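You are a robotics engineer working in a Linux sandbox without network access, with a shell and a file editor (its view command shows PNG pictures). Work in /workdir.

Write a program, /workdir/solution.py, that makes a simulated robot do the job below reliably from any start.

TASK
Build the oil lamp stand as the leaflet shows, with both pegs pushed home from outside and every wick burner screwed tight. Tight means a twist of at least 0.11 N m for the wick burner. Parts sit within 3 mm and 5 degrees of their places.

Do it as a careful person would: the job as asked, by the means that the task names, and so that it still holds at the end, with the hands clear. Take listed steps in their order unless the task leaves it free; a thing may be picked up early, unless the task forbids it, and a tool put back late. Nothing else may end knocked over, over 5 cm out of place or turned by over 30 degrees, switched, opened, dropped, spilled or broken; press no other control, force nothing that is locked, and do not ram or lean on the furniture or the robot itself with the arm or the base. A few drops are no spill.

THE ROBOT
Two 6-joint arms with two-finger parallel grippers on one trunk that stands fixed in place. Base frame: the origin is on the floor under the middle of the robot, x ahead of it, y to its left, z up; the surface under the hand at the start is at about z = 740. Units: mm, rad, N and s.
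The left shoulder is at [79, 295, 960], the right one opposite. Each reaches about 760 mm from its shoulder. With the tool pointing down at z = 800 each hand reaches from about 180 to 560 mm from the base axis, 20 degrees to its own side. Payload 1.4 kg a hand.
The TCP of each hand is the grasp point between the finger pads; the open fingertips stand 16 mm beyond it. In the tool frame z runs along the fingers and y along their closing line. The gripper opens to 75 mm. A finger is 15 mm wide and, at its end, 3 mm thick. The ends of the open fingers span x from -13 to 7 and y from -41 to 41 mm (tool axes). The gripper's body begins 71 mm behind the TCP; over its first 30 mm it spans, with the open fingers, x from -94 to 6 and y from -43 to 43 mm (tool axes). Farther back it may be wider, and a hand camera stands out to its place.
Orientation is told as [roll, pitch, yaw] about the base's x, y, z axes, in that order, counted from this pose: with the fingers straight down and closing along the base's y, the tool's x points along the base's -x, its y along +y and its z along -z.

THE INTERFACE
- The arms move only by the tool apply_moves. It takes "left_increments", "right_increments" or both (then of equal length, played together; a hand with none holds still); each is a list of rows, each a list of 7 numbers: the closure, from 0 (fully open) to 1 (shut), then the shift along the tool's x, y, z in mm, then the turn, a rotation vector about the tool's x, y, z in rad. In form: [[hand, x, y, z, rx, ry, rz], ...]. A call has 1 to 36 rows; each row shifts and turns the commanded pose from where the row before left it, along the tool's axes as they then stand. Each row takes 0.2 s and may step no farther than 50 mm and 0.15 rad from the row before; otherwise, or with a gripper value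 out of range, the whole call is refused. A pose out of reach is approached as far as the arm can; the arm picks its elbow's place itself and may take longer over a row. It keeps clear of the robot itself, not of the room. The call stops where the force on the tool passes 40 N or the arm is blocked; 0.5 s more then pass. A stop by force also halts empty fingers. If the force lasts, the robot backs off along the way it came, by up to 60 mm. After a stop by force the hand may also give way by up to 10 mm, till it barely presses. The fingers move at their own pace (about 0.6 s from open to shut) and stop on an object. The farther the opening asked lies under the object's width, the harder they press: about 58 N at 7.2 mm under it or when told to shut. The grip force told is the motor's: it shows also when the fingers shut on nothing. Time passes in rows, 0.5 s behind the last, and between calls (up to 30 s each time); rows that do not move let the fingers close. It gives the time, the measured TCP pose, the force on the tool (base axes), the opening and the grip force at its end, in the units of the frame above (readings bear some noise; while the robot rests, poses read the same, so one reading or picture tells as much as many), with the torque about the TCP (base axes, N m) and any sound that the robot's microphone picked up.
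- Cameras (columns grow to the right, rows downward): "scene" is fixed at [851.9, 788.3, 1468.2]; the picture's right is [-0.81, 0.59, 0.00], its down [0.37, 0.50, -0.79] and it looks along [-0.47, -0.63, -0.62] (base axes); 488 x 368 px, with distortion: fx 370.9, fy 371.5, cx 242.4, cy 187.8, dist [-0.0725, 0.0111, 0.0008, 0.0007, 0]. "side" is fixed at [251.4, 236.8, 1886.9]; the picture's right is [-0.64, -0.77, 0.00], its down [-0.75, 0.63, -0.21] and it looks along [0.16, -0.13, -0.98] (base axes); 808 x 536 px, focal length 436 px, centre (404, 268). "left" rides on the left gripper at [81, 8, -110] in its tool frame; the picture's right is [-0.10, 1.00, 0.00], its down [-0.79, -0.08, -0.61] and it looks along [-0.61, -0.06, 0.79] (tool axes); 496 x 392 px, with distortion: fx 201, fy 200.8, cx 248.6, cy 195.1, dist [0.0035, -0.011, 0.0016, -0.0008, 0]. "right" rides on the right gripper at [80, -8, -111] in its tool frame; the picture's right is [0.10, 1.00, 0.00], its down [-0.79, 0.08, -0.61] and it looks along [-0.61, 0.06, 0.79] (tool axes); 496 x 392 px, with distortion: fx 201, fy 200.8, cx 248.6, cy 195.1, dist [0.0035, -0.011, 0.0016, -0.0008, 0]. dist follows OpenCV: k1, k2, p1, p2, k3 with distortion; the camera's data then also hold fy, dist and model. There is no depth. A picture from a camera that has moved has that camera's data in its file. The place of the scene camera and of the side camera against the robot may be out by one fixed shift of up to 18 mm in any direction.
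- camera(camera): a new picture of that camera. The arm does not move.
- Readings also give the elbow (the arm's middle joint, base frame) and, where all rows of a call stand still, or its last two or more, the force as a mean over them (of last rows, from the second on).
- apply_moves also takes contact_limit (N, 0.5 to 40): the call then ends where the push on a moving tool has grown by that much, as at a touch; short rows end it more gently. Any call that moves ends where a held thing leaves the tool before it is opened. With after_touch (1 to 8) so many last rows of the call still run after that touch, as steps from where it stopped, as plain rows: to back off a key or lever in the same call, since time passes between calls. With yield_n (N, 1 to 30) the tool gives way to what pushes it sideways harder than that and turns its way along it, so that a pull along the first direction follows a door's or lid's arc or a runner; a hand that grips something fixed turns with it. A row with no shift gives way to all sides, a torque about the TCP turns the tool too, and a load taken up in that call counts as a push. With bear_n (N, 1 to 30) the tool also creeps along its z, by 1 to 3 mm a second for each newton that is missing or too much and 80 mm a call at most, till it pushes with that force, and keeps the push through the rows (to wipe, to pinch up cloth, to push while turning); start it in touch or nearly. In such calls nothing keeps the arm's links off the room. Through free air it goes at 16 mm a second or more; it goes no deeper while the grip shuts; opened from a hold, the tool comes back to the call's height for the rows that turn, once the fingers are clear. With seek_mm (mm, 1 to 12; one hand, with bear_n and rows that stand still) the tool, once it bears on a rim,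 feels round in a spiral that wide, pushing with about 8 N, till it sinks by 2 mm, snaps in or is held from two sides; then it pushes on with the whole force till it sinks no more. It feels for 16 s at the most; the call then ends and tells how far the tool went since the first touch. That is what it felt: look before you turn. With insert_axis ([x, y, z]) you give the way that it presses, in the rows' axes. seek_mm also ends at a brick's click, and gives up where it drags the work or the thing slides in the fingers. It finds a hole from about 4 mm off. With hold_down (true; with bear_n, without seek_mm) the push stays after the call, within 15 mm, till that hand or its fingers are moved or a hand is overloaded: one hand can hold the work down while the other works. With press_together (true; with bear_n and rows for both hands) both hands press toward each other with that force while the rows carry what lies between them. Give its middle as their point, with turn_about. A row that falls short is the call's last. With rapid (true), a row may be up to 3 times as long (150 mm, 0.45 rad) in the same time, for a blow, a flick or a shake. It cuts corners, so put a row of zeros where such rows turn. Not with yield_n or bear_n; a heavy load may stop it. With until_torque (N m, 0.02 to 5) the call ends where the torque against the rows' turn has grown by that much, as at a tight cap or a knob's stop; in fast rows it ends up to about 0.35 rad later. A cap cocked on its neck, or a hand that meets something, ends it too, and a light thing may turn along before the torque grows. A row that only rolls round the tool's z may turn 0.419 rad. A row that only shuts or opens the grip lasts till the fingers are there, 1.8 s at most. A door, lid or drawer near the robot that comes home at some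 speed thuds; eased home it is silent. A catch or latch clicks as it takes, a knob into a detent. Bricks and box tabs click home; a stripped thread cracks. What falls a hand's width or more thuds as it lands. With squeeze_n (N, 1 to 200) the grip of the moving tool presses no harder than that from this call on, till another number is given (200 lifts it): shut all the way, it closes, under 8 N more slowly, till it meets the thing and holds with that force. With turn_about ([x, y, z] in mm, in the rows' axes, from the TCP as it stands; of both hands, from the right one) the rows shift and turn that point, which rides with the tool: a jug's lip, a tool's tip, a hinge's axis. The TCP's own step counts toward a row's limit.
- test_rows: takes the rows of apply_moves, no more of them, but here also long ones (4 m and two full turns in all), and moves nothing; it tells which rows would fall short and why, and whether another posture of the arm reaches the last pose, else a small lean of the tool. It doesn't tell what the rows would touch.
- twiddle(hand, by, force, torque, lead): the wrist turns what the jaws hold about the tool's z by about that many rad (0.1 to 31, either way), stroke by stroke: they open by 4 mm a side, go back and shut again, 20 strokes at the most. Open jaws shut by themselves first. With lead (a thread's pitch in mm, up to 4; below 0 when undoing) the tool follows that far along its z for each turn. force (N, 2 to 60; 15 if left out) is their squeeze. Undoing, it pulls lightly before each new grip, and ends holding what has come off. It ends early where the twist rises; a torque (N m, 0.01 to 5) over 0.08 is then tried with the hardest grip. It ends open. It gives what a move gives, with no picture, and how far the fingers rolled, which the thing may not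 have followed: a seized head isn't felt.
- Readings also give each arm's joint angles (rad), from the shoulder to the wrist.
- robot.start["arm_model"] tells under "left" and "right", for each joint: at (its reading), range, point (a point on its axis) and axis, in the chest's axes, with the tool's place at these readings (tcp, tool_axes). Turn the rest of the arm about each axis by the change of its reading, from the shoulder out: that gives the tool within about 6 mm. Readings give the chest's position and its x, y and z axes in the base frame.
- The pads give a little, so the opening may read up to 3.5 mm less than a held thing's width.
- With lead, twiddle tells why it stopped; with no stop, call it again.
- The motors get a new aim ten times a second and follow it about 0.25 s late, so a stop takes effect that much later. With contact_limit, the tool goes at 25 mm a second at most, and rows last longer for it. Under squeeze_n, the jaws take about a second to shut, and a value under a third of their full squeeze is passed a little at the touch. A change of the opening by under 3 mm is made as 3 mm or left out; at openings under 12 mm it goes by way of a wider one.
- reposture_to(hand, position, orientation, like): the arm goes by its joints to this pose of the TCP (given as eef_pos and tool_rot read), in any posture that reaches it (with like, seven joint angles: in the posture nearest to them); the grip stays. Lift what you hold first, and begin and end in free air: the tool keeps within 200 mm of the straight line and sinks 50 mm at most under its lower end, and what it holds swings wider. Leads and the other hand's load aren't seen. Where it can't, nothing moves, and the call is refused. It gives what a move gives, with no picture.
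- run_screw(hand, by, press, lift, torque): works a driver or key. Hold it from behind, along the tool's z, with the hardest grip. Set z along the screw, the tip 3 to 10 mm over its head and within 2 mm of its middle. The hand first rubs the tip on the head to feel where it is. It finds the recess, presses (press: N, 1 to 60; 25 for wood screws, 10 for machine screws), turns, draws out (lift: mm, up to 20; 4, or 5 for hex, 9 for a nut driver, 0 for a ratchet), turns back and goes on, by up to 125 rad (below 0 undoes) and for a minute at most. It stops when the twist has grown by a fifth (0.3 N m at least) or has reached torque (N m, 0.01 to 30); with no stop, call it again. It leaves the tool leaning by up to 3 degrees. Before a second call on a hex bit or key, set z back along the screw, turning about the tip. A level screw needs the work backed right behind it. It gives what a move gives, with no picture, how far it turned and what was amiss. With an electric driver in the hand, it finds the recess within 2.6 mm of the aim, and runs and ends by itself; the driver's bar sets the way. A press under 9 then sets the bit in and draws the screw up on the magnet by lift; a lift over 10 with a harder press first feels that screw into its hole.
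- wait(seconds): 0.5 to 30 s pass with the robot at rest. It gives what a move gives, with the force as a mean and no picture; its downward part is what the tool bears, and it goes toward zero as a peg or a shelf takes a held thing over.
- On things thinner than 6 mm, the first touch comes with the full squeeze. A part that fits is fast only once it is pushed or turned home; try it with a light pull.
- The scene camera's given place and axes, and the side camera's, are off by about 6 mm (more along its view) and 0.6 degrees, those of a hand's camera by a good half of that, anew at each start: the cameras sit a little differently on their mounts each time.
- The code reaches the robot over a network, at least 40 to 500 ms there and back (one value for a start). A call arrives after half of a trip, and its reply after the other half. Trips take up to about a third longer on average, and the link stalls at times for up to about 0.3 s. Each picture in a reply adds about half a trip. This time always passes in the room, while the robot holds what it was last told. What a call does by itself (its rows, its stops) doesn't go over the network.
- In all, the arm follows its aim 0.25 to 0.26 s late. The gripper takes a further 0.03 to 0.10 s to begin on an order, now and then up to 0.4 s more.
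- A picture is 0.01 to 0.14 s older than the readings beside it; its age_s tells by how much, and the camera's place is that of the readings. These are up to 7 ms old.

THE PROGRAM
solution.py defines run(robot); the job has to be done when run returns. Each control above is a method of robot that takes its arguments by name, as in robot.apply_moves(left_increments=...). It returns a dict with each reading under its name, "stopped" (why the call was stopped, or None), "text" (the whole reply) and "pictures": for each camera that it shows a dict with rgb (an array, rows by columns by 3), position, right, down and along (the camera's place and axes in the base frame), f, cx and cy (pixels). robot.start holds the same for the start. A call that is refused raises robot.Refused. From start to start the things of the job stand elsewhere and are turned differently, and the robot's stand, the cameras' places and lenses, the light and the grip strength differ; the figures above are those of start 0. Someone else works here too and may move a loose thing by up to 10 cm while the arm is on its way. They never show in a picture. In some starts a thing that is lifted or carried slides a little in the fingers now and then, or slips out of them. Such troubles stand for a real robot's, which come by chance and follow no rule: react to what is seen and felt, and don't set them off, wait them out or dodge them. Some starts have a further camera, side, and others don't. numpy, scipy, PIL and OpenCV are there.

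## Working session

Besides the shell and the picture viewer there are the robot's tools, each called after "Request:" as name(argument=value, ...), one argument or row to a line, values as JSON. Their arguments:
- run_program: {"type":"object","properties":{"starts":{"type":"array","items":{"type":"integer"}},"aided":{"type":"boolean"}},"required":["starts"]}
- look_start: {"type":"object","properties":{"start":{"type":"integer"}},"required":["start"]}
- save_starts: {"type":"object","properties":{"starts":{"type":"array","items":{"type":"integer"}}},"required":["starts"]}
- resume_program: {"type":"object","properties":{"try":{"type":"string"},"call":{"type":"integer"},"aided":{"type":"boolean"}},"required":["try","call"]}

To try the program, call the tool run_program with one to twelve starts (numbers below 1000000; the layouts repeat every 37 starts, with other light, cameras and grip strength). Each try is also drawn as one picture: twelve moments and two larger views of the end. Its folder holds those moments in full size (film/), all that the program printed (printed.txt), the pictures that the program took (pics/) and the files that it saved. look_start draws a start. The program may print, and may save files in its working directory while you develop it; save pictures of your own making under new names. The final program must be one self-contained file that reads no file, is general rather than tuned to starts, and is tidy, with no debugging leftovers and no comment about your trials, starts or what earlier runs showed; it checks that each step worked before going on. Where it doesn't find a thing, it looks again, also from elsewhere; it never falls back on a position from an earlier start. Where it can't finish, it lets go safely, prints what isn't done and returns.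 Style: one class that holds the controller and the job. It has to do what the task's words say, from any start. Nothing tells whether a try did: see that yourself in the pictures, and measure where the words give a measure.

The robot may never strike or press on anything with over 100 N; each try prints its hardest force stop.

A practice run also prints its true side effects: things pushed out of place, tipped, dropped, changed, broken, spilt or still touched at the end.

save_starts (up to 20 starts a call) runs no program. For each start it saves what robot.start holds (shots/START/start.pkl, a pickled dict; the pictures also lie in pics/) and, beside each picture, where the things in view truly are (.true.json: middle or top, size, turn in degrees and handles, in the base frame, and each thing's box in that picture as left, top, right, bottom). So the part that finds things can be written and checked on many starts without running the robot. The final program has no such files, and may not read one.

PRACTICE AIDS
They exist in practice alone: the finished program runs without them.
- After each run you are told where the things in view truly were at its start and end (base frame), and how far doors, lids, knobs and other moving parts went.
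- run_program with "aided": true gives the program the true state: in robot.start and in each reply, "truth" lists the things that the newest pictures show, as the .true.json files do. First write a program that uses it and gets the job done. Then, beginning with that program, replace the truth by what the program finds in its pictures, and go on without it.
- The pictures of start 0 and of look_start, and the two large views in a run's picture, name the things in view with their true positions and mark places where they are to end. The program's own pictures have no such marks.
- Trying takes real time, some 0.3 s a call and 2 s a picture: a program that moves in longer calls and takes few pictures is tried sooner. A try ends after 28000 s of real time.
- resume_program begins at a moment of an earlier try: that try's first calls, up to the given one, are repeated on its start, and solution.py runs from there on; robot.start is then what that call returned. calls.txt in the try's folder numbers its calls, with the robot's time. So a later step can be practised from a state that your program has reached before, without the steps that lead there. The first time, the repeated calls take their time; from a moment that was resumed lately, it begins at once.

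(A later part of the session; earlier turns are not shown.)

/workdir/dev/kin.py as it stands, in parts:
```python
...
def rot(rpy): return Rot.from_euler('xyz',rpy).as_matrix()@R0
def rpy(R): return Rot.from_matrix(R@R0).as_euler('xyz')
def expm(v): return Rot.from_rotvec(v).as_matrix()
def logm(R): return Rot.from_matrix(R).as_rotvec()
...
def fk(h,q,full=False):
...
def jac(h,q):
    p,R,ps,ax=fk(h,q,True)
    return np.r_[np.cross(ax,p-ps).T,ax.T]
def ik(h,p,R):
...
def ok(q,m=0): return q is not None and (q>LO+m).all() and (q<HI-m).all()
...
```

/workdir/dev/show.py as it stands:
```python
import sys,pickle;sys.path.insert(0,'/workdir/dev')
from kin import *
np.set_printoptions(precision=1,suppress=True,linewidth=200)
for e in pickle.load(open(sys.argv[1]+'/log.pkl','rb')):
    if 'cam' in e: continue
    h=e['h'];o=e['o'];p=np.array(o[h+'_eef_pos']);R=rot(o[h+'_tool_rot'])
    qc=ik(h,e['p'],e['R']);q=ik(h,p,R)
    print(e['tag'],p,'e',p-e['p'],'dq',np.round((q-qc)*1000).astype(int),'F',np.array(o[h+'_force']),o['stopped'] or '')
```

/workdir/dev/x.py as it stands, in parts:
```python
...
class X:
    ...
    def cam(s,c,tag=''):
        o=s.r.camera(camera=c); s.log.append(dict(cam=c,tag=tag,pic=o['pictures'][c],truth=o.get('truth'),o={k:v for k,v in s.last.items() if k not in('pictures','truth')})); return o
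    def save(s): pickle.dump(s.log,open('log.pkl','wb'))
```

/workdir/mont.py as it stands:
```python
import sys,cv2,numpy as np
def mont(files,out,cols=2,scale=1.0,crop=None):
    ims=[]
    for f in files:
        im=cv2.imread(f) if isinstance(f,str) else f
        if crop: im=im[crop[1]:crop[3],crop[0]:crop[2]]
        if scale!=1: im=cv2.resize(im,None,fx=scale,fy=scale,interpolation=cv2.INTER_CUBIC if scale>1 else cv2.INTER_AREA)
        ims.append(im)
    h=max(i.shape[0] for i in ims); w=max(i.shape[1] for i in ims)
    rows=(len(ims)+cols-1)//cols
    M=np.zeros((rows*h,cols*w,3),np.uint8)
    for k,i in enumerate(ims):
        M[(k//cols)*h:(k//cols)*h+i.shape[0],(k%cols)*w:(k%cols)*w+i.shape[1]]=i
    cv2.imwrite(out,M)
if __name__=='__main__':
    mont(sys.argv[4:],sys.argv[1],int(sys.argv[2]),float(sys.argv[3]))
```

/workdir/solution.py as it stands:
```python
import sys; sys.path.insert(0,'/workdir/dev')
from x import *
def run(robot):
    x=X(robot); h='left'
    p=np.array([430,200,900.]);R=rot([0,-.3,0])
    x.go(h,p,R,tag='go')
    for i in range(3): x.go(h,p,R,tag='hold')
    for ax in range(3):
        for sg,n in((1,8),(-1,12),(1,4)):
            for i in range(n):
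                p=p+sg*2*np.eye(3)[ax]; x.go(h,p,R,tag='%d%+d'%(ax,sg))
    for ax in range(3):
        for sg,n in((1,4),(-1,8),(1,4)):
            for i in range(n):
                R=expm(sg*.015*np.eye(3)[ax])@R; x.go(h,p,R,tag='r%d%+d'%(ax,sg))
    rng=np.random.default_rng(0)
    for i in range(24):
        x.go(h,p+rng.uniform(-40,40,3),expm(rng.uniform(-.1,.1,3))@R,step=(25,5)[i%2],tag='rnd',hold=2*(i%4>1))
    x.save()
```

```bash
cd /workdir; ls -l --time-style=full-iso runs/005*/{solution.py,log.pkl} | cut -c30-; python3 dev/show.py runs/005_start0 | awk 'NR<=78 || NR>124' | sed 's/  */ /g'
```

```text
67 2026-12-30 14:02:57.741296641 +0000 runs/005_start0/log.pkl
51 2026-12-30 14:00:59.973474677 +0000 runs/005_start0/solution.py
21 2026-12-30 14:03:16.223648131 +0000 runs/005_start1/log.pkl
51 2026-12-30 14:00:58.439473730 +0000 runs/005_start1/solution.py
45 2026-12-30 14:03:01.651569748 +0000 runs/005_start37/log.pkl
51 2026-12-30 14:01:00.091429842 +0000 runs/005_start37/solution.py
go [428.2 200.2 907.8] e [-1.8 0.2 7.8] dq [ -4 -14 -13 27 -12 -10] F [-0.5 0.4 1.8] 
hold [431.6 199.8 908. ] e [ 1.6 -0.2 8. ] dq [ -4 -13 -13 12 -9 -9] F [-0.8 -0.3 1.8] 
hold [431.6 199.8 908. ] e [ 1.6 -0.2 8. ] dq [ -4 -12 -15 15 -11 -10] F [-1.1 0.6 1.9] 
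hold [431.5 199.7 907.9] e [ 1.5 -0.3 7.9] dq [ -3 -11 -15 15 -9 -9] F [ 0.1 -0.1 1.2] 
0+1 [431.4 199.6 907. ] e [-0.6 -0.4 7. ] dq [ -2 -16 -5 12 -9 -7] F [-1.7 0.3 0.6] 
0+1 [431. 199.8 903.3] e [-3. -0.2 3.3] dq [ 0 -11 2 12 -8 -7] F [-3.1 2.1 0. ] 
0+1 [431. 200.4 902.3] e [-5. 0.4 2.3] dq [ -1 -16 12 9 -8 -5] F [-3.7 0.9 -0.9] 
0+1 [433.2 200.1 901.8] e [-4.8 0.1 1.8] dq [ 0 -16 14 5 -7 -4] F [-4. 1.5 -0.8] 
0+1 [434.8 200. 900.9] e [-5.2 0. 0.9] dq [ 1 -15 16 4 -8 -3] F [-4.2 1.5 -1.5] 
0+1 [437. 199.6 901.5] e [-5. -0.4 1.5] dq [ 2 -18 18 1 -6 -1] F [-5.1 0.3 -0.3] 
0+1 [439.3 199. 901.7] e [-4.7 -1. 1.7] dq [ 2 -17 18 0 -8 -2] F [-4.7 1.5 -1.2] 
0+1 [442.9 198.5 903.2] e [-3.1 -1.5 3.2] dq [ 3 -19 14 -2 -6 0] F [-4.2 0.7 -0.9] 
0-1 [442.9 198.2 902.3] e [-1.1 -1.8 2.3] dq [ 3 -9 4 -1 -6 0] F [-2.3 0.8 -1.5] 
0-1 [442.8 198.1 902.3] e [ 0.8 -1.9 2.3] dq [ 2 -2 -5 2 -6 -2] F [0.2 0.2 0.7] 
0-1 [442.4 197.7 902.1] e [ 2.4 -2.3 2.1] dq [ 2 4 -14 4 -6 -2] F [ 2.3 -1.5 1.2] 
0-1 [440.3 198.2 900.1] e [ 2.3 -1.8 0.1] dq [ 0 11 -16 7 -7 -4] F [ 2.6 -0.6 0.5] 
0-1 [438. 198.6 898.1] e [ 2. -1.4 -1.9] dq [ -1 18 -18 9 -9 -7] F [ 4.2 -1.1 0.5] 
0-1 [433.5 199.5 894.4] e [-0.5 -0.5 -5.6] dq [ -1 23 -12 10 -8 -6] F [ 4.2 -0.9 -0.2] 
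0-1 [431.4 200. 893.4] e [-0.6 0. -6.6] dq [ -3 26 -12 10 -10 -9] F [ 3.8 -1.4 0.4] 
0-1 [430.2 200.1 894.5] e [ 0.2 0.1 -5.5] dq [ -3 26 -16 12 -9 -9] F [ 4.2 -1.5 -0.7] 
0-1 [427.1 200.8 893.6] e [-0.9 0.8 -6.4] dq [ -4 25 -11 12 -8 -10] F [ 3.4 -1. 0.1] 
0-1 [426.3 200.9 894.2] e [ 0.3 0.9 -5.8] dq [ -6 28 -17 13 -11 -12] F [ 4.6 -1.5 -0.3] 
0-1 [424. 200.9 894.7] e [ 0. 0.9 -5.3] dq [ -5 24 -14 12 -10 -12] F [ 4.1 -0.8 0.3] 
0-1 [423.1 201. 894.6] e [ 1.1 1. -5.4] dq [ -7 30 -21 15 -11 -13] F [ 4.9 -1.1 1.8] 
0+1 [422.7 201. 894.5] e [-1.3 1. -5.5] dq [ -5 21 -9 12 -10 -12] F [ 2.8 -0.7 0.5] 
0+1 [422.9 201.1 894.5] e [-3.1 1.1 -5.5] dq [ -4 15 -1 10 -10 -11] F [ 0.7 -0.1 -0.7] 
0+1 [423. 201.3 894.5] e [-5. 1.3 -5.5] dq [-3 8 9 8 -9 -8] F [-1.5 -0.3 -0.6] 
0+1 [423.4 201.5 894.8] e [-6.6 1.5 -5.2] dq [-2 2 16 7 -9 -7] F [-2.5 1.2 -1.1] 
1+1 [424.1 201.7 895.1] e [-5.9 -0.3 -4.9] dq [ 2 4 12 7 -7 -1] F [-1.2 0.3 -0.7] 
1+1 [424.2 202.4 895.2] e [-5.8 -1.6 -4.8] dq [ 5 6 9 8 -5 4] F [-1.2 0.3 -1.6] 
1+1 [424.7 204.4 895.3] e [-5.3 -1.6 -4.7] dq [ 5 8 6 10 -4 8] F [-0.7 -1.3 -0.7] 
1+1 [425.4 206.3 895.5] e [-4.6 -1.7 -4.5] dq [ 6 9 4 10 -1 9] F [-0.4 -1.4 0.1] 
1+1 [425.9 208.7 895.3] e [-4.1 -1.3 -4.7] dq [ 4 10 3 9 -1 9] F [ 0.2 0. -1.1] 
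1+1 [426.3 210.3 895.5] e [-3.7 -1.7 -4.5] dq [ 6 12 0 11 0 10] F [-0.2 -0.8 -1.6] 
1+1 [426.7 211.4 895.5] e [-3.3 -2.6 -4.5] dq [ 8 14 -3 12 1 11] F [-0.2 -1.3 0.1] 
1+1 [427.1 213.9 895.1] e [-2.9 -2.1 -4.9] dq [ 7 16 -4 11 3 10] F [ 1.4 -0.7 -1. ] 
1-1 [427.1 213.8 895.2] e [-2.9 -0.2 -4.8] dq [ 2 14 -2 11 1 6] F [ 2.1 -0.1 -1.6] 
1-1 [426.9 212.8 895.3] e [-3.1 0.8 -4.7] dq [ 0 13 0 10 0 0] F [ 0.9 -0.7 -0.6] 
1-1 [426.8 212.3 895.4] e [-3.2 2.3 -4.6] dq [-4 11 2 10 -2 -3] F [-0.2 0.4 0.5] 
1-1 [426.7 211. 895.6] e [-3.3 3. -4.4] dq [-6 9 3 10 -3 -9] F [-1.7 0.6 -1.3] 
1-1 [426.2 208.6 895.8] e [-3.8 2.6 -4.2] dq [ -5 8 5 10 -4 -12] F [-0.9 0.2 -0.4] 
1-1 [425.8 206.8 895.8] e [-4.2 2.8 -4.2] dq [ -5 5 8 7 -5 -10] F [-1. 0.2 -1. ] 
1-1 [425.1 204.3 896. ] e [-4.9 2.3 -4. ] dq [ -4 2 11 6 -7 -11] F [-3.3 0.9 -1.1] 
1-1 [424.7 201.7 896. ] e [-5.3 1.7 -4. ] dq [ -3 1 13 6 -9 -10] F [-2.6 1.3 -1.4] 
1-1 [424.7 199.9 896.5] e [-5.3 1.9 -3.5] dq [ -4 -2 15 4 -10 -11] F [-2.3 0.8 -1.4] 
1-1 [424.9 198.3 896.8] e [-5.1 2.3 -3.2] dq [ -5 -2 14 5 -11 -12] F [-2.4 1.9 -1. ] 
1-1 [425.1 196. 897.6] e [-4.9 2. -2.4] dq [ -4 -7 18 0 -10 -10] F [-3.2 1.1 -0.1] 
1-1 [424.8 193.5 897.8] e [-5.2 1.5 -2.2] dq [-3 -8 19 0 -9 -9] F [-3.6 1.5 -1.4] 
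1+1 [425.2 194. 898. ] e [-4.8 0. -2. ] dq [ 1 -6 15 1 -7 -3] F [-2.1 0.4 -1.3] 
1+1 [425.5 195.2 898.2] e [-4.5 -0.8 -1.8] dq [ 3 -4 12 3 -6 0] F [-3. 0.8 -1. ] 
1+1 [425.7 195.6 898.2] e [-4.3 -2.4 -1.8] dq [ 6 -2 9 4 -6 6] F [-1.7 0.3 -1. ] 
1+1 [426.4 197.8 898. ] e [-3.6 -2.2 -2. ] dq [ 5 1 6 4 -5 9] F [-2. -0.3 -0.3] 
2+1 [426.5 197.9 898.1] e [-3.5 -2.1 -3.9] dq [ 5 3 11 -3 -5 8] F [-2.9 0.2 -1.2] 
2+1 [426.8 197.9 898.9] e [-3.2 -2.1 -5.1] dq [ 5 5 13 -7 -5 8] F [-2.1 -0.2 -1.1] 
2+1 [425.8 198.2 899.2] e [-4.2 -1.8 -6.8] dq [ 5 6 19 -10 -4 8] F [-1. 0.1 -1.1] 
2+1 [426.5 198.2 901. ] e [-3.5 -1.8 -7. ] dq [ 4 8 16 -9 -4 8] F [-3. 0.3 -1.7] 
2+1 [426.6 198.5 902.5] e [-3.4 -1.5 -7.5] dq [ 4 8 18 -11 -4 7] F [-1.5 -0.6 -1.8] 
2+1 [426.2 198.4 903.5] e [-3.8 -1.6 -8.5] dq [ 4 12 17 -9 -3 8] F [-1.7 -0.5 -2.3] 
2+1 [426.8 198.6 905.3] e [-3.2 -1.4 -8.7] dq [ 4 14 15 -10 -3 7] F [-1.5 -1. -2.6] 
2+1 [426.2 198.8 906.5] e [-3.8 -1.2 -9.5] dq [ 3 14 17 -9 -4 7] F [-1.6 -0.6 -1.9] 
2-1 [426. 198.8 906.5] e [-4. -1.2 -7.5] dq [ 4 14 9 1 -3 7] F [-1. 0.7 -1.6] 
2-1 [426.1 198.8 906.6] e [-3.9 -1.2 -5.4] dq [ 3 12 3 9 -5 7] F [-1. -0.1 -0.6] 
2-1 [426.1 198.8 906.6] e [-3.9 -1.2 -3.4] dq [ 3 9 -1 13 -4 7] F [ 0.3 -1.1 -0.4] 
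2-1 [427.1 198.5 906.6] e [-2.9 -1.5 -1.4] dq [ 4 9 -8 18 -3 8] F [ 0.8 -1. 0.4] 
2-1 [428.7 198.2 906.8] e [-1.3 -1.8 0.8] dq [ 3 6 -13 18 -3 7] F [ 0.1 -1.3 1. ] 
2-1 [429.8 197.7 907. ] e [-0.2 -2.3 3. ] dq [ 4 4 -18 21 -4 8] F [ 1.5 -1.1 1. ] 
2-1 [431. 197.5 906.1] e [ 1. -2.5 4.1] dq [ 4 2 -20 18 -3 7] F [ 2.4 -0.3 1.3] 
2-1 [431.5 197.5 905.1] e [ 1.5 -2.5 5.1] dq [ 3 0 -20 17 -4 7] F [ 1.5 -0.7 1. ] 
2-1 [430.9 197.5 903.5] e [ 0.9 -2.5 5.5] dq [ 3 -1 -21 21 -5 7] F [ 1.3 -0.9 2. ] 
2-1 [431.5 197.2 902.6] e [ 1.5 -2.8 6.6] dq [ 4 -3 -22 20 -3 8] F [ 1.5 -0.6 1.2] 
2-1 [430.9 197.6 900.5] e [ 0.9 -2.4 6.5] dq [ 3 -6 -18 19 -3 7] F [ 2. -0.1 2. ] 
2-1 [432.3 197.2 900.2] e [ 2.3 -2.8 8.2] dq [ 3 -7 -23 19 -4 7] F [ 1.3 -0.5 2.3] 
2+1 [432.5 197.1 900.1] e [ 2.5 -2.9 6.1] dq [ 4 -5 -16 10 -2 7] F [-0.2 -0.4 1.6] 
2+1 [432.4 197.2 900. ] e [ 2.4 -2.8 4. ] dq [ 4 -4 -10 2 -2 7] F [ 0.9 -1.2 1.2] 
2+1 [432.4 197.3 900. ] e [ 2.4 -2.7 2. ] dq [ 3 -2 -5 -6 -2 7] F [ 0.2 -0.7 0.2] 
2+1 [431.6 197.9 899.8] e [ 1.6 -2.1 -0.2] dq [ 2 1 0 -8 -4 4] F [-0.2 -0.4 -0.6] 
r0+1 [429.9 198.6 899.9] e [-0.1 -1.4 -0.1] dq [ -1 -3 5 -7 -11 3] F [-2.2 0.9 -0.1] 
r0+1 [429.2 200.5 899.8] e [-0.8 0.5 -0.2] dq [ -6 -6 9 -6 -12 1] F [-1.5 0.8 -0.9] 
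rnd [429.9 186.5 863. ] e [-11.1 4.9 -0.3] dq [ 5 -19 26 19 18 -22] F [-5.1 1.7 -1.8] 
rnd [434.2 215.2 891. ] e [ -4.3 -3.2 -12.5] dq [ 4 19 22 -18 -13 11] F [ 0.5 -0.6 -1.2] 
rnd [458.8 166.6 921.7] e [0.2 3.9 3.3] dq [ -4 -20 17 -12 10 -12] F [-4. 1.5 -1.4] 
rnd [412.5 193.7 857.3] e [-1.5 -0.1 -5. ] dq [ 3 23 -14 16 6 8] F [ 3.5 -1.9 -0.5] 
rnd [443.7 188.5 944.6] e [ 4.5 -2.2 4.8] dq [ -6 -29 24 -45 -22 -11] F [-4.3 2.4 -1. ] 
rnd [445.1 190.1 880.1] e [ 0. -1. 9.3] dq [ 4 -22 -5 14 8 16] F [ 0.1 -0.3 2. ] 
rnd [425.3 231.3 924.2] e [ -3.6 0.1 -10.5] dq [ 4 17 18 -8 11 15] F [-0.8 0.1 -2.7] 
rnd [438.7 186.3 901.6] e [ 1.2 -0.7 10.3] dq [ -4 -20 -14 16 -15 -9] F [-0.2 0.3 1.9] 
rnd [405. 228.3 922.2] e [ 8.3 1.7 -0.8] dq [ -1 7 -4 -27 24 25] F [ 3.7 -0.9 0.1] 
rnd [417.2 172.7 903.2] e [0.3 0.7 7.2] dq [ -8 -14 -10 16 -16 -10] F [-0.3 1. 1.2] 
rnd [421.7 176.5 873.8] e [-0.7 0.6 6.5] dq [ 1 -21 4 5 1 -12] F [-0.7 0.9 2.2] 
rnd [410.1 234.8 886. ] e [ 4.1 -0.6 -3.2] dq [ 2 14 -5 -15 8 8] F [ 3.5 -0.2 0.2] 
rnd [428.1 236.6 905.5] e [2.9 0.2 5.5] dq [-11 -28 19 -30 -21 -6] F [-2.8 0.5 0.4] 
rnd [464.6 197.6 924.5] e [-1.3 0.8 3.9] dq [ -6 -22 19 -12 -13 -6] F [-4.4 1.6 -1.8] 
rnd [422.9 218.1 914.7] e [-0.3 -0.7 -2.2] dq [ -5 18 -18 20 -14 9] F [ 3.5 -0.7 0.6] 
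rnd [461.7 237.5 865.5] e [-2.5 0.1 4.3] dq [ 2 -28 27 -13 4 8] F [-5.2 0.2 -0.4] 
rnd [408.1 240. 931.4] e [6.2 2.2 0.2] dq [ -9 7 -7 -16 6 13] F [ 2.8 -0.6 1.5] 
rnd [445.3 236.4 884.4] e [-8.9 2.5 3.1] dq [ 0 -23 19 19 0 -16] F [-4.8 0.8 -1. ] 
rnd [397.7 220.7 907.9] e [ 4.5 2.1 -1.2] dq [ -8 6 -1 -15 4 13] F [ 3.9 -0.1 0.6] 
rnd [448.8 204.7 938.1] e [-1.8 3.7 3.8] dq [ -9 -28 27 -15 -6 -10] F [-4.9 1.6 -1.8] 
rnd [413.9 193.9 935.3] e [-3.6 -0.5 -2. ] dq [ -9 16 -17 31 -34 -20] F [ 4.2 -0.7 1.5] 
rnd [453.1 181.3 872.4] e [-7.9 3.2 2.4] dq [ 3 -27 31 4 9 -11] F [-5.1 1.7 -0.7] 
rnd [451.8 206.3 879.7] e [-3. 1.5 -3.4] dq [ -2 -7 24 -15 2 5] F [-2.5 0.8 -1.3] 
rnd [464. 190.6 907.9] e [-2.7 1. 3.7] dq [ -7 -26 26 -12 -12 10] F [-5.6 1.4 -1.6] 
```

```bash
cd /workdir; cat > dev/kp.py <<'E'
import sys,pickle;sys.path.insert(0,'/workdir/dev')
from kin import *
np.set_printoptions(precision=3,suppress=True,linewidth=200)
for run in ('005_start0','005_start37','005_start1'):
    D=[];T=[]
    for e in pickle.load(open('runs/'+run+'/log.pkl','rb')):
        h=e['h'];o=e['o'];p=np.array(o[h+'_eef_pos']);R=rot(o[h+'_tool_rot'])
        qc=ik(h,e['p'],e['R']);q=ik(h,p,R);J=jac(h,q);J[:3]/=1000
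        D.append(q-qc);T.append(J.T@np.r_[o[h+'_force'],o[h+'_ft_torque']])
    D=np.array(D);T=np.array(T)
    print(run,'kp',np.array([np.polyfit(D[:,j],T[:,j],1) for j in range(6)]).T.ravel(),'\n band',np.percentile(D,[8,92],axis=0)*1000)
E
python3 dev/kp.py
cat >> dev/x.py <<'E'
    def jgo(s,h,p,R,g=None,step=30,hold=2,tag='',**kw):
        if g is not None: s.g[h]=g
        g=s.g[h]
        p0,Ra=s.cmd[h];q0=ik(h,p0,Ra);q1=ik(h,np.array(p,float),R)
        if not ok(q1,.01): print('unreachable',h,p,rpy(R),q1); return None
        n=int(max(1,np.ceil(np.linalg.norm(p-p0)/step),np.ceil(np.abs(q1-q0).sum()/.13)))
        rows=[]
        for i in range(1,n+1):
            pi,Ri=fk(h,q0+(q1-q0)*i/n); rows.append([g]+list(Ra.T@(pi-p0))+list(logm(Ra.T@Ri))); p0,Ra=pi,Ri
        rows+=[[g,0,0,0,0,0,0]]*hold
        for i in range(0,len(rows),36):
            o=s.r.apply_moves(**{h+'_increments':rows[i:i+36]},**kw)
        s.cmd[h]=(p0,Ra); s.last=o
        if o['stopped'] or np.linalg.norm(o[h+'_eef_pos']-p0)>20: print('off',h,p0,o[h+'_eef_pos'],o['stopped'])
        s.log.append(dict(h=h,p=p0,R=Ra,tag=tag,o={k:v for k,v in o.items() if k not in('pictures','truth')}))
        return o
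def hr(head,tilt): return expm([0,0,np.radians(head)])@rot([0,-np.radians(tilt),0])
E
cat > solution.py <<'E'
import sys; sys.path.insert(0,'/workdir/dev')
from x import *
def run(robot):
    x=X(robot); L='left';Rt='right'
    def v(h,p,head,tilt,tag='',**k):
        if x.jgo(h,np.array(p,float),hr(head,tilt),**k): x.cam(h,tag)
    x.jgo(Rt,np.array([300,-450,1000.]),hr(-20,20))
    v(L,[520,130,1000],-10,50)
    v(L,[620,130,990],-10,65)
    v(L,[650,130,960],-10,70)
    v(L,[650,20,960],-15,70)
    v(L,[630,20,900],-15,55)
    v(L,[630,130,900],-15,55)
    v(L,[500,200,930],0,20)
    v(L,[450,220,830],0,10)
    v(L,[430,120,830],-10,10)
    v(L,[350,250,810],0,0)
    v(L,[350,150,810],0,0)
    v(L,[350,60,810],0,0)
    v(L,[420,330,880],0,20)
    v(L,[490,370,890],0,35)
    v(L,[490,370,870],20,45)
    v(L,[520,229,820],0,25)
    v(L,[520,93,840],-20,25)
    v(L,[400,150,900],-20,10)
    v(L,[200,170,800],-90,0)
    v(L,[220,170,900],-60,0)
    v(L,[220,380,860],90,0)
    v(L,[300,380,860],0,0)
    v(L,[300,370,840],0,15)
    x.jgo(L,np.array([350,300,950.]),hr(0,20))
    v(Rt,[350,-350,1000],0,20)
    v(Rt,[300,-290,900],90,30)
    v(Rt,[300,-290,950],90,50)
    x.jgo(Rt,np.array([350,-300,1000.]),hr(60,40))
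    x.jgo(L,np.array([380,30,980.]),hr(0,15))
    v(Rt,[400,-120,1040],80,65)
    x.jgo(L,np.array([380,30,980.]),hr(0,15),g=1,hold=4);x.cam(Rt);x.cam(L)
    x.jgo(L,np.array([380,30,980.]),hr(0,15),g=.5,hold=4);x.cam(L)
    x.jgo(L,np.array([400,30,980.]),hr(70,0),g=0);x.cam(Rt)
    x.jgo(L,np.array([400,90,980.]),hr(-80,0),g=0);x.cam(Rt)
    x.save()
E
```

```text
005_start0 kp [ 20.947 -11.312  68.752 -26.198   0.656   5.359   0.039   0.14    0.08    0.257  -0.02   -0.005] 
 band [[ -6.577 -19.932 -17.783 -14.509 -12.735 -11.757]
 [  4.941  21.829  19.156  18.437   8.715  10.927]]
005_start37 kp [ 21.996 -11.481  62.397 -28.96   -0.51    4.747   0.022   0.111   0.076   0.217  -0.027  -0.011] 
 band [[ -6.136 -20.297 -20.891 -14.143 -11.549 -10.921]
 [  6.64   21.848  21.248  18.487   9.581  14.161]]
005_start1 kp [ 14.955 -13.065  72.234 -33.896   1.584   4.782  -0.019   0.062  -0.106   0.139  -0.012  -0.015] 
 band [[ -7.468 -19.881 -15.353 -14.999 -14.087 -12.096]
 [  7.486  24.184  21.855  16.05   11.207  13.845]]
```

Request:
run_program(
  starts=[1],
)

```text
start 1: the program ran to its end; ended at 134 s after 64 calls; force stops 0; side effects: none; picture: runs/006_start1/film.png
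truly, at the start (base frame, mm): lamp stand base middle [402.0, 47.0, 755.0], turned -91.0 degrees; lamp rail middle [301.0, 81.0, 749.0], turned -91.0 degrees; stand post middle [530.0, 377.0, 796.0], turned -95.0 degrees; locking peg middle [178.0, 159.0, 748.0], turned -90.0 degrees; stand post middle [507.0, -19.0, 796.0], turned -48.0 degrees; locking peg middle [221.0, -138.0, 748.0], turned -88.0 degrees; green oil lamp middle [306.0, 364.0, 766.0], turned -100.0 degrees; glass chimney middle [220.0, 336.0, 771.0], turned -129.0 degrees; yellow oil lamp middle [536.0, 93.0, 766.0], turned 92.0 degrees; glass chimney middle [196.0, 408.0, 771.0], turned -116.0 degrees; yellow oil lamp middle [272.0, -271.0, 766.0], turned 60.0 degrees; glass chimney middle [208.0, 0.0, 771.0], turned 132.0 degrees; green oil lamp middle [498.0, -204.0, 766.0], turned 96.0 degrees; glass chimney middle [370.0, -316.0, 771.0], turned 46.0 degrees; crescent finial middle [269.0, -188.0, 828.0], turned 116.0 degrees; wick burner middle [543.0, 229.0, 757.0], turned -23.0 degrees
truly, at the end (base frame, mm): lamp stand base middle [402.0, 47.0, 755.0], turned -91.0 degrees; lamp rail middle [301.0, 81.0, 749.0], turned -91.0 degrees; stand post middle [530.0, 377.0, 796.0], turned -95.0 degrees; locking peg middle [178.0, 159.0, 748.0], turned -90.0 degrees; stand post middle [507.0, -19.0, 796.0], turned -48.0 degrees; locking peg middle [221.0, -138.0, 748.0], turned -88.0 degrees; green oil lamp middle [306.0, 364.0, 766.0], turned -100.0 degrees; glass chimney middle [220.0, 336.0, 771.0], turned -129.0 degrees; yellow oil lamp middle [536.0, 93.0, 766.0], turned 92.0 degrees; glass chimney middle [196.0, 408.0, 771.0], turned -116.0 degrees; yellow oil lamp middle [272.0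, -271.0, 766.0], turned 60.0 degrees; glass chimney middle [208.0, 0.0, 771.0], turned 132.0 degrees; green oil lamp middle [498.0, -204.0, 766.0], turned 96.0 degrees; glass chimney middle [370.0, -316.0, 771.0], turned 46.0 degrees; crescent finial middle [269.0, -188.0, 828.0], turned 116.0 degrees; wick burner middle [543.0, 229.0, 757.0], turned -23.0 degrees
off left [200. 170. 800.] [226.0, 163.1, 811.5] None
off left [220. 170. 900.] [240.6, 166.9, 904.3] None
unreachable right [ 300. -290.  950.] [ 0.         -0.87266463  1.57079633] [-0.35551753  0.07751718  1.9910194   1.46627295  0.7696691  -2.09460545]
off left [380.  30. 980.] [421.0, 54.0, 1000.8] None
off left [380.  30. 980.] [420.9, 54.0, 1001.2] None
off left [380.  30. 980.] [421.1, 53.8, 1001.4] None
off left [400.  30. 980.] [440.4, 48.1, 1003.8] None
unreachable left [400.  90. 980.] [ 0.         0.        -1.3962634] [ 0.62974024  0.66815301  0.93084097  1.54259867  1.57079633 -0.76652316]
```

```bash
cd /workdir; cat > dev/pics.py <<'E'
import sys,pickle,cv2,numpy as np
sys.path.insert(0,'/workdir')
from mont import mont
def load(run): return [e for e in pickle.load(open('/workdir/runs/'+run+'/log.pkl','rb')) if 'cam' in e]
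if __name__=='__main__':
    E=load(sys.argv[1]); idx=eval(sys.argv[2]); ims=[]
    for i in idx:
        if i>=len(E): break
        im=E[i]['pic']['rgb'][:,:,::-1].copy()
        if len(sys.argv)>5: im=im[:int(sys.argv[5])]
        im=im[::-1,::-1].copy()
        cv2.putText(im,str(i),(5,20),0,.7,(0,0,255),2); ims.append(im)
    mont(ims,'/workdir/v/a.png',int(sys.argv[3]),float(sys.argv[4]))
E
python3 dev/pics.py 006_start1 'range(0,32)' 5 0.7 300
```

```text
(no output)
```

View /workdir/v/a.png

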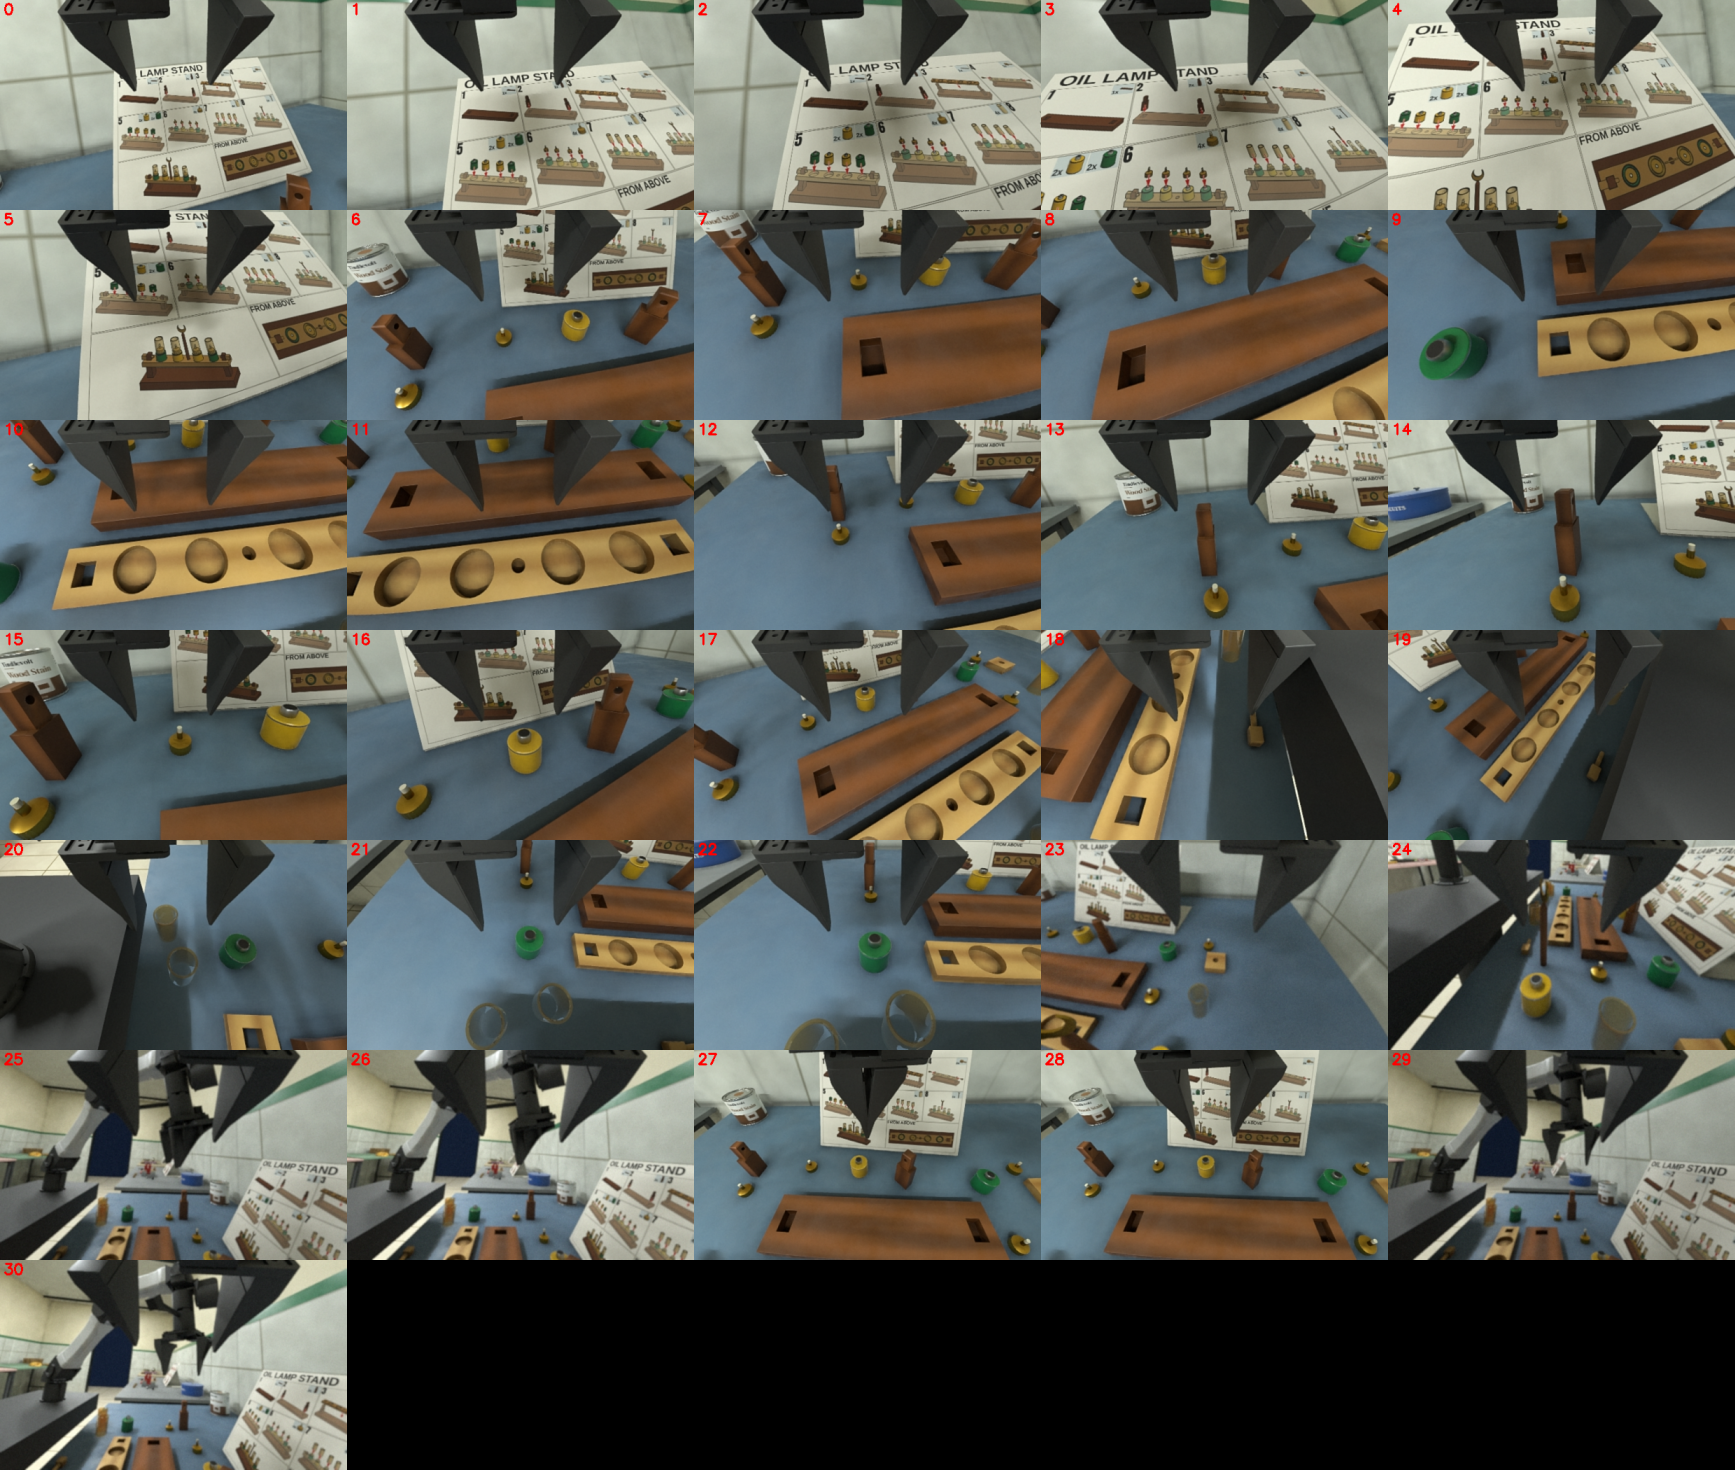

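```bash
cd /workdir; python3 - <<'E'
import sys;sys.path.insert(0,'dev')
from pics import *
E=load('006_start1')
def c(i,x0,y0,x1,y1,s):
    im=E[i]['pic']['rgb'][:300][::-1,::-1,::-1]
    return cv2.resize(im[y0:y1,x0:x1],None,fx=s,fy=s,interpolation=cv2.INTER_CUBIC)
mont([c(4,0,0,496,300,1.6),c(5,150,140,350,270,3.8),c(2,120,70,496,300,2.1),c(4,280,100,496,250,3.2)],'v/a.png',2)
mont([c(14,210,60,300,290,3),c(15,0,60,125,290,3),c(15,340,80,450,200,3),c(16,200,120,280,220,3),c(16,320,50,420,200,3),c(18,270,100,340,200,3)],'v/b.png',6)
E
```

```text
(no output)
```

View /workdir/v/a.png

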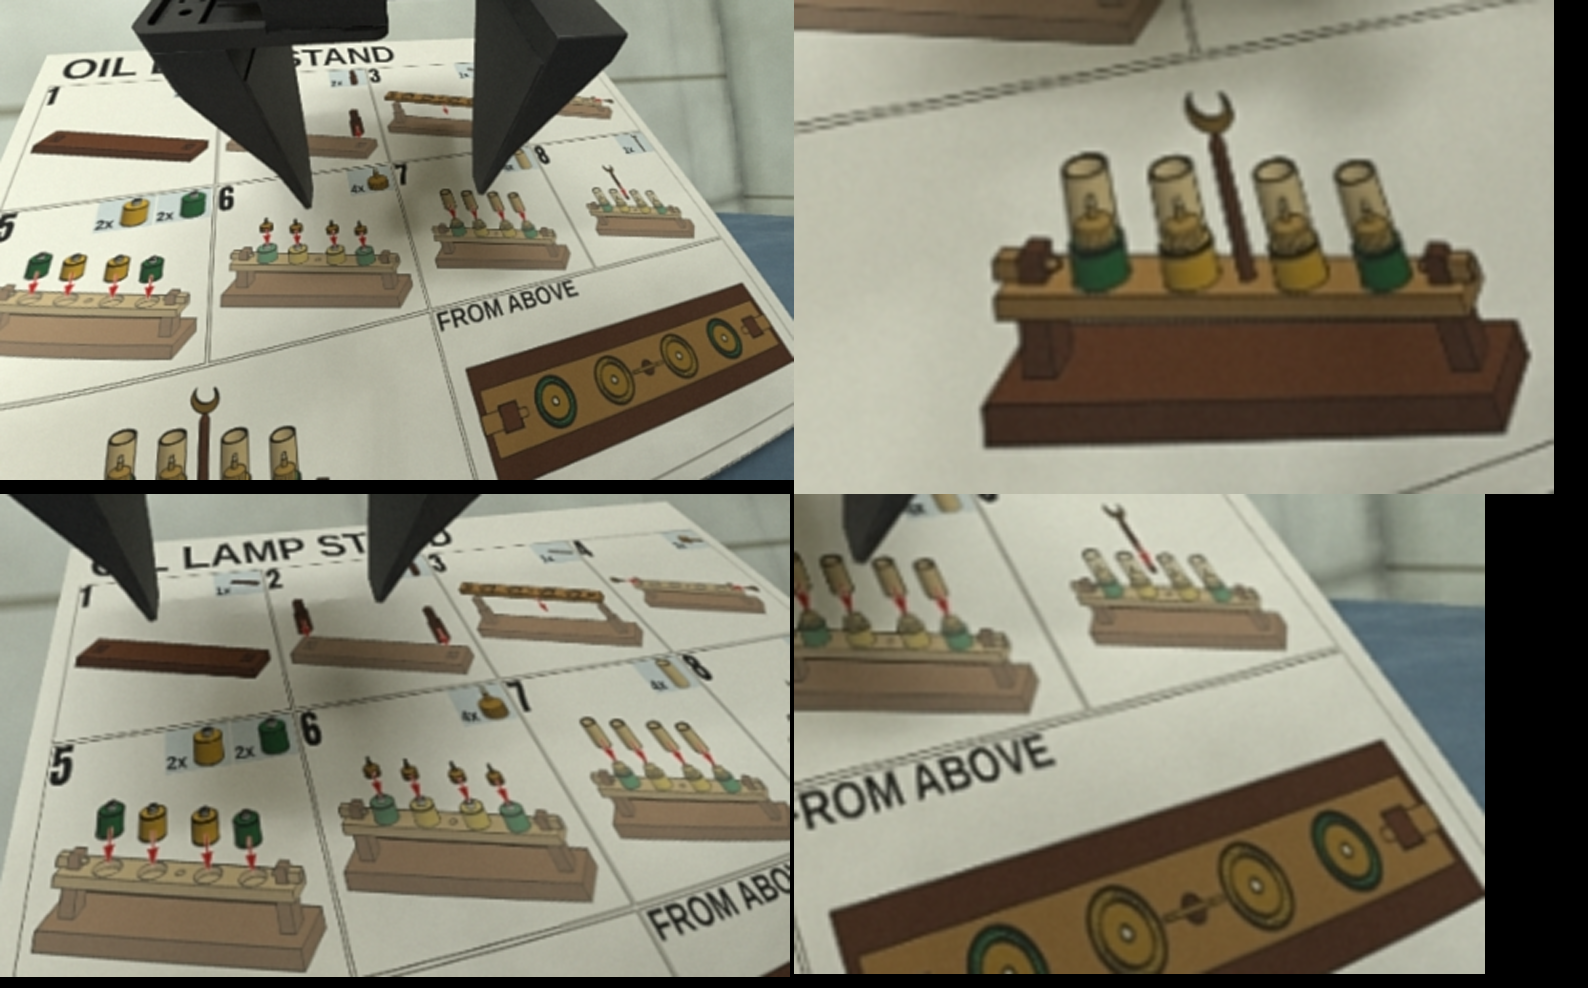

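View /workdir/v/b.png

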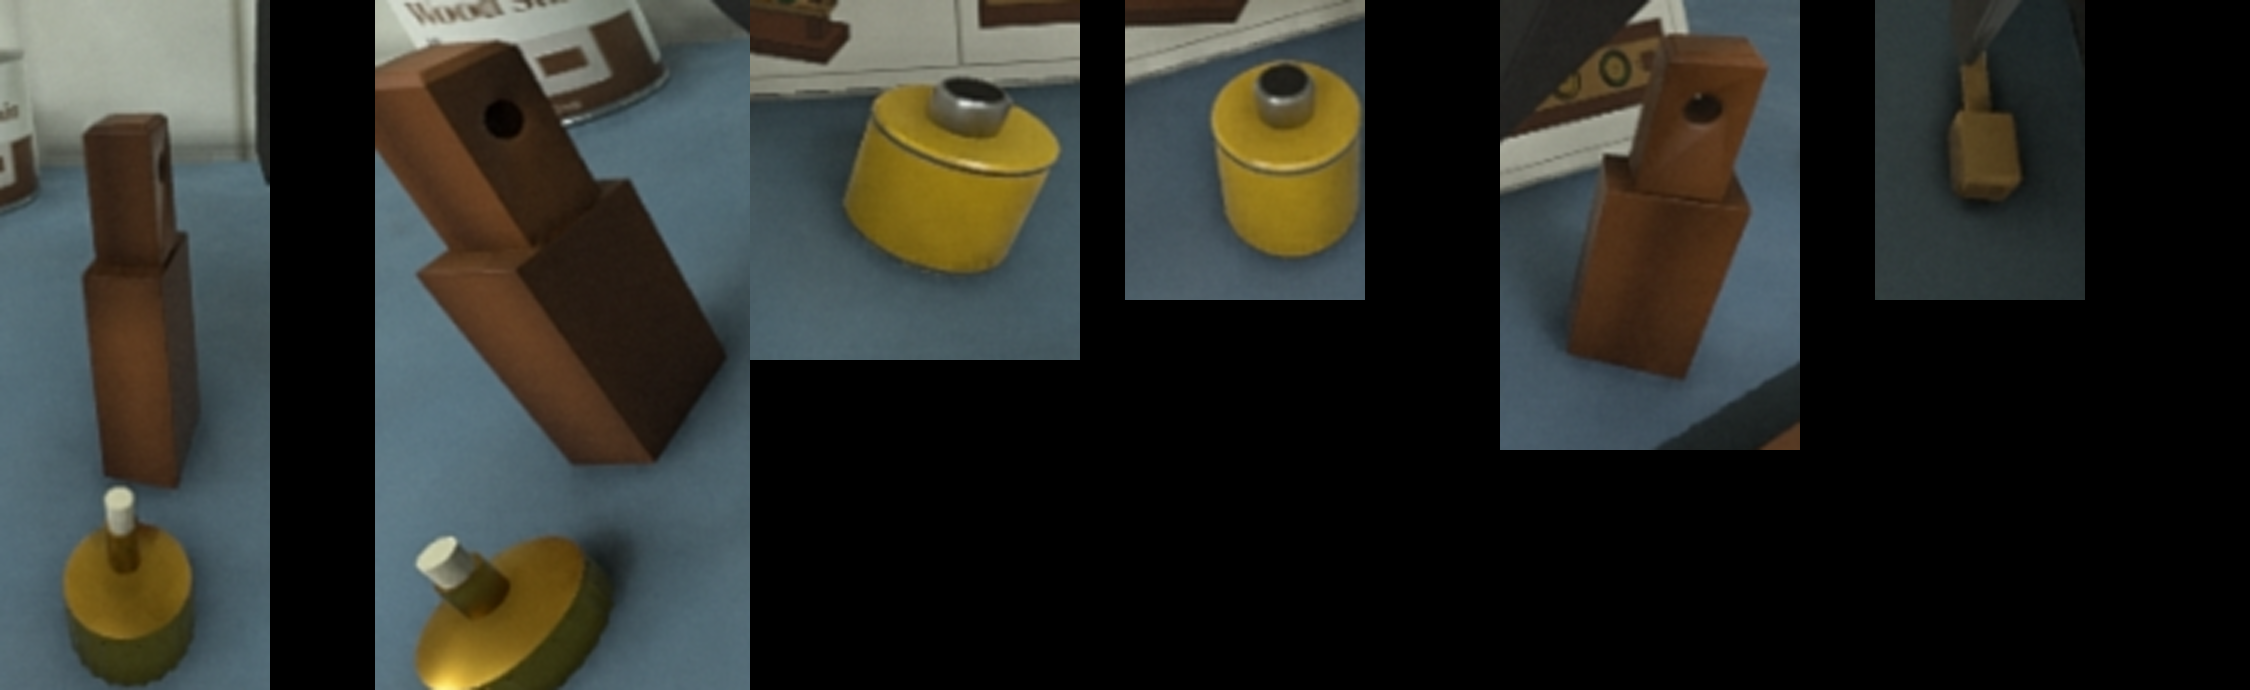

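```bash
cd /workdir; python3 - <<'E'
import sys;sys.path.insert(0,'dev')
from pics import *
E=load('006_start1')
def c(i,x0,y0,x1,y1,s):
    im=E[i]['pic']['rgb'][:300][::-1,::-1,::-1]
    return cv2.resize(im[y0:y1,x0:x1],None,fx=s,fy=s,interpolation=cv2.INTER_CUBIC)
mont([c(8,70,160,210,300,4),c(10,60,160,300,280,3),c(22,110,130,350,300,3),c(12,300,130,450,270,4)],'v/a.png',2)
E
```

```text
(no output)
```

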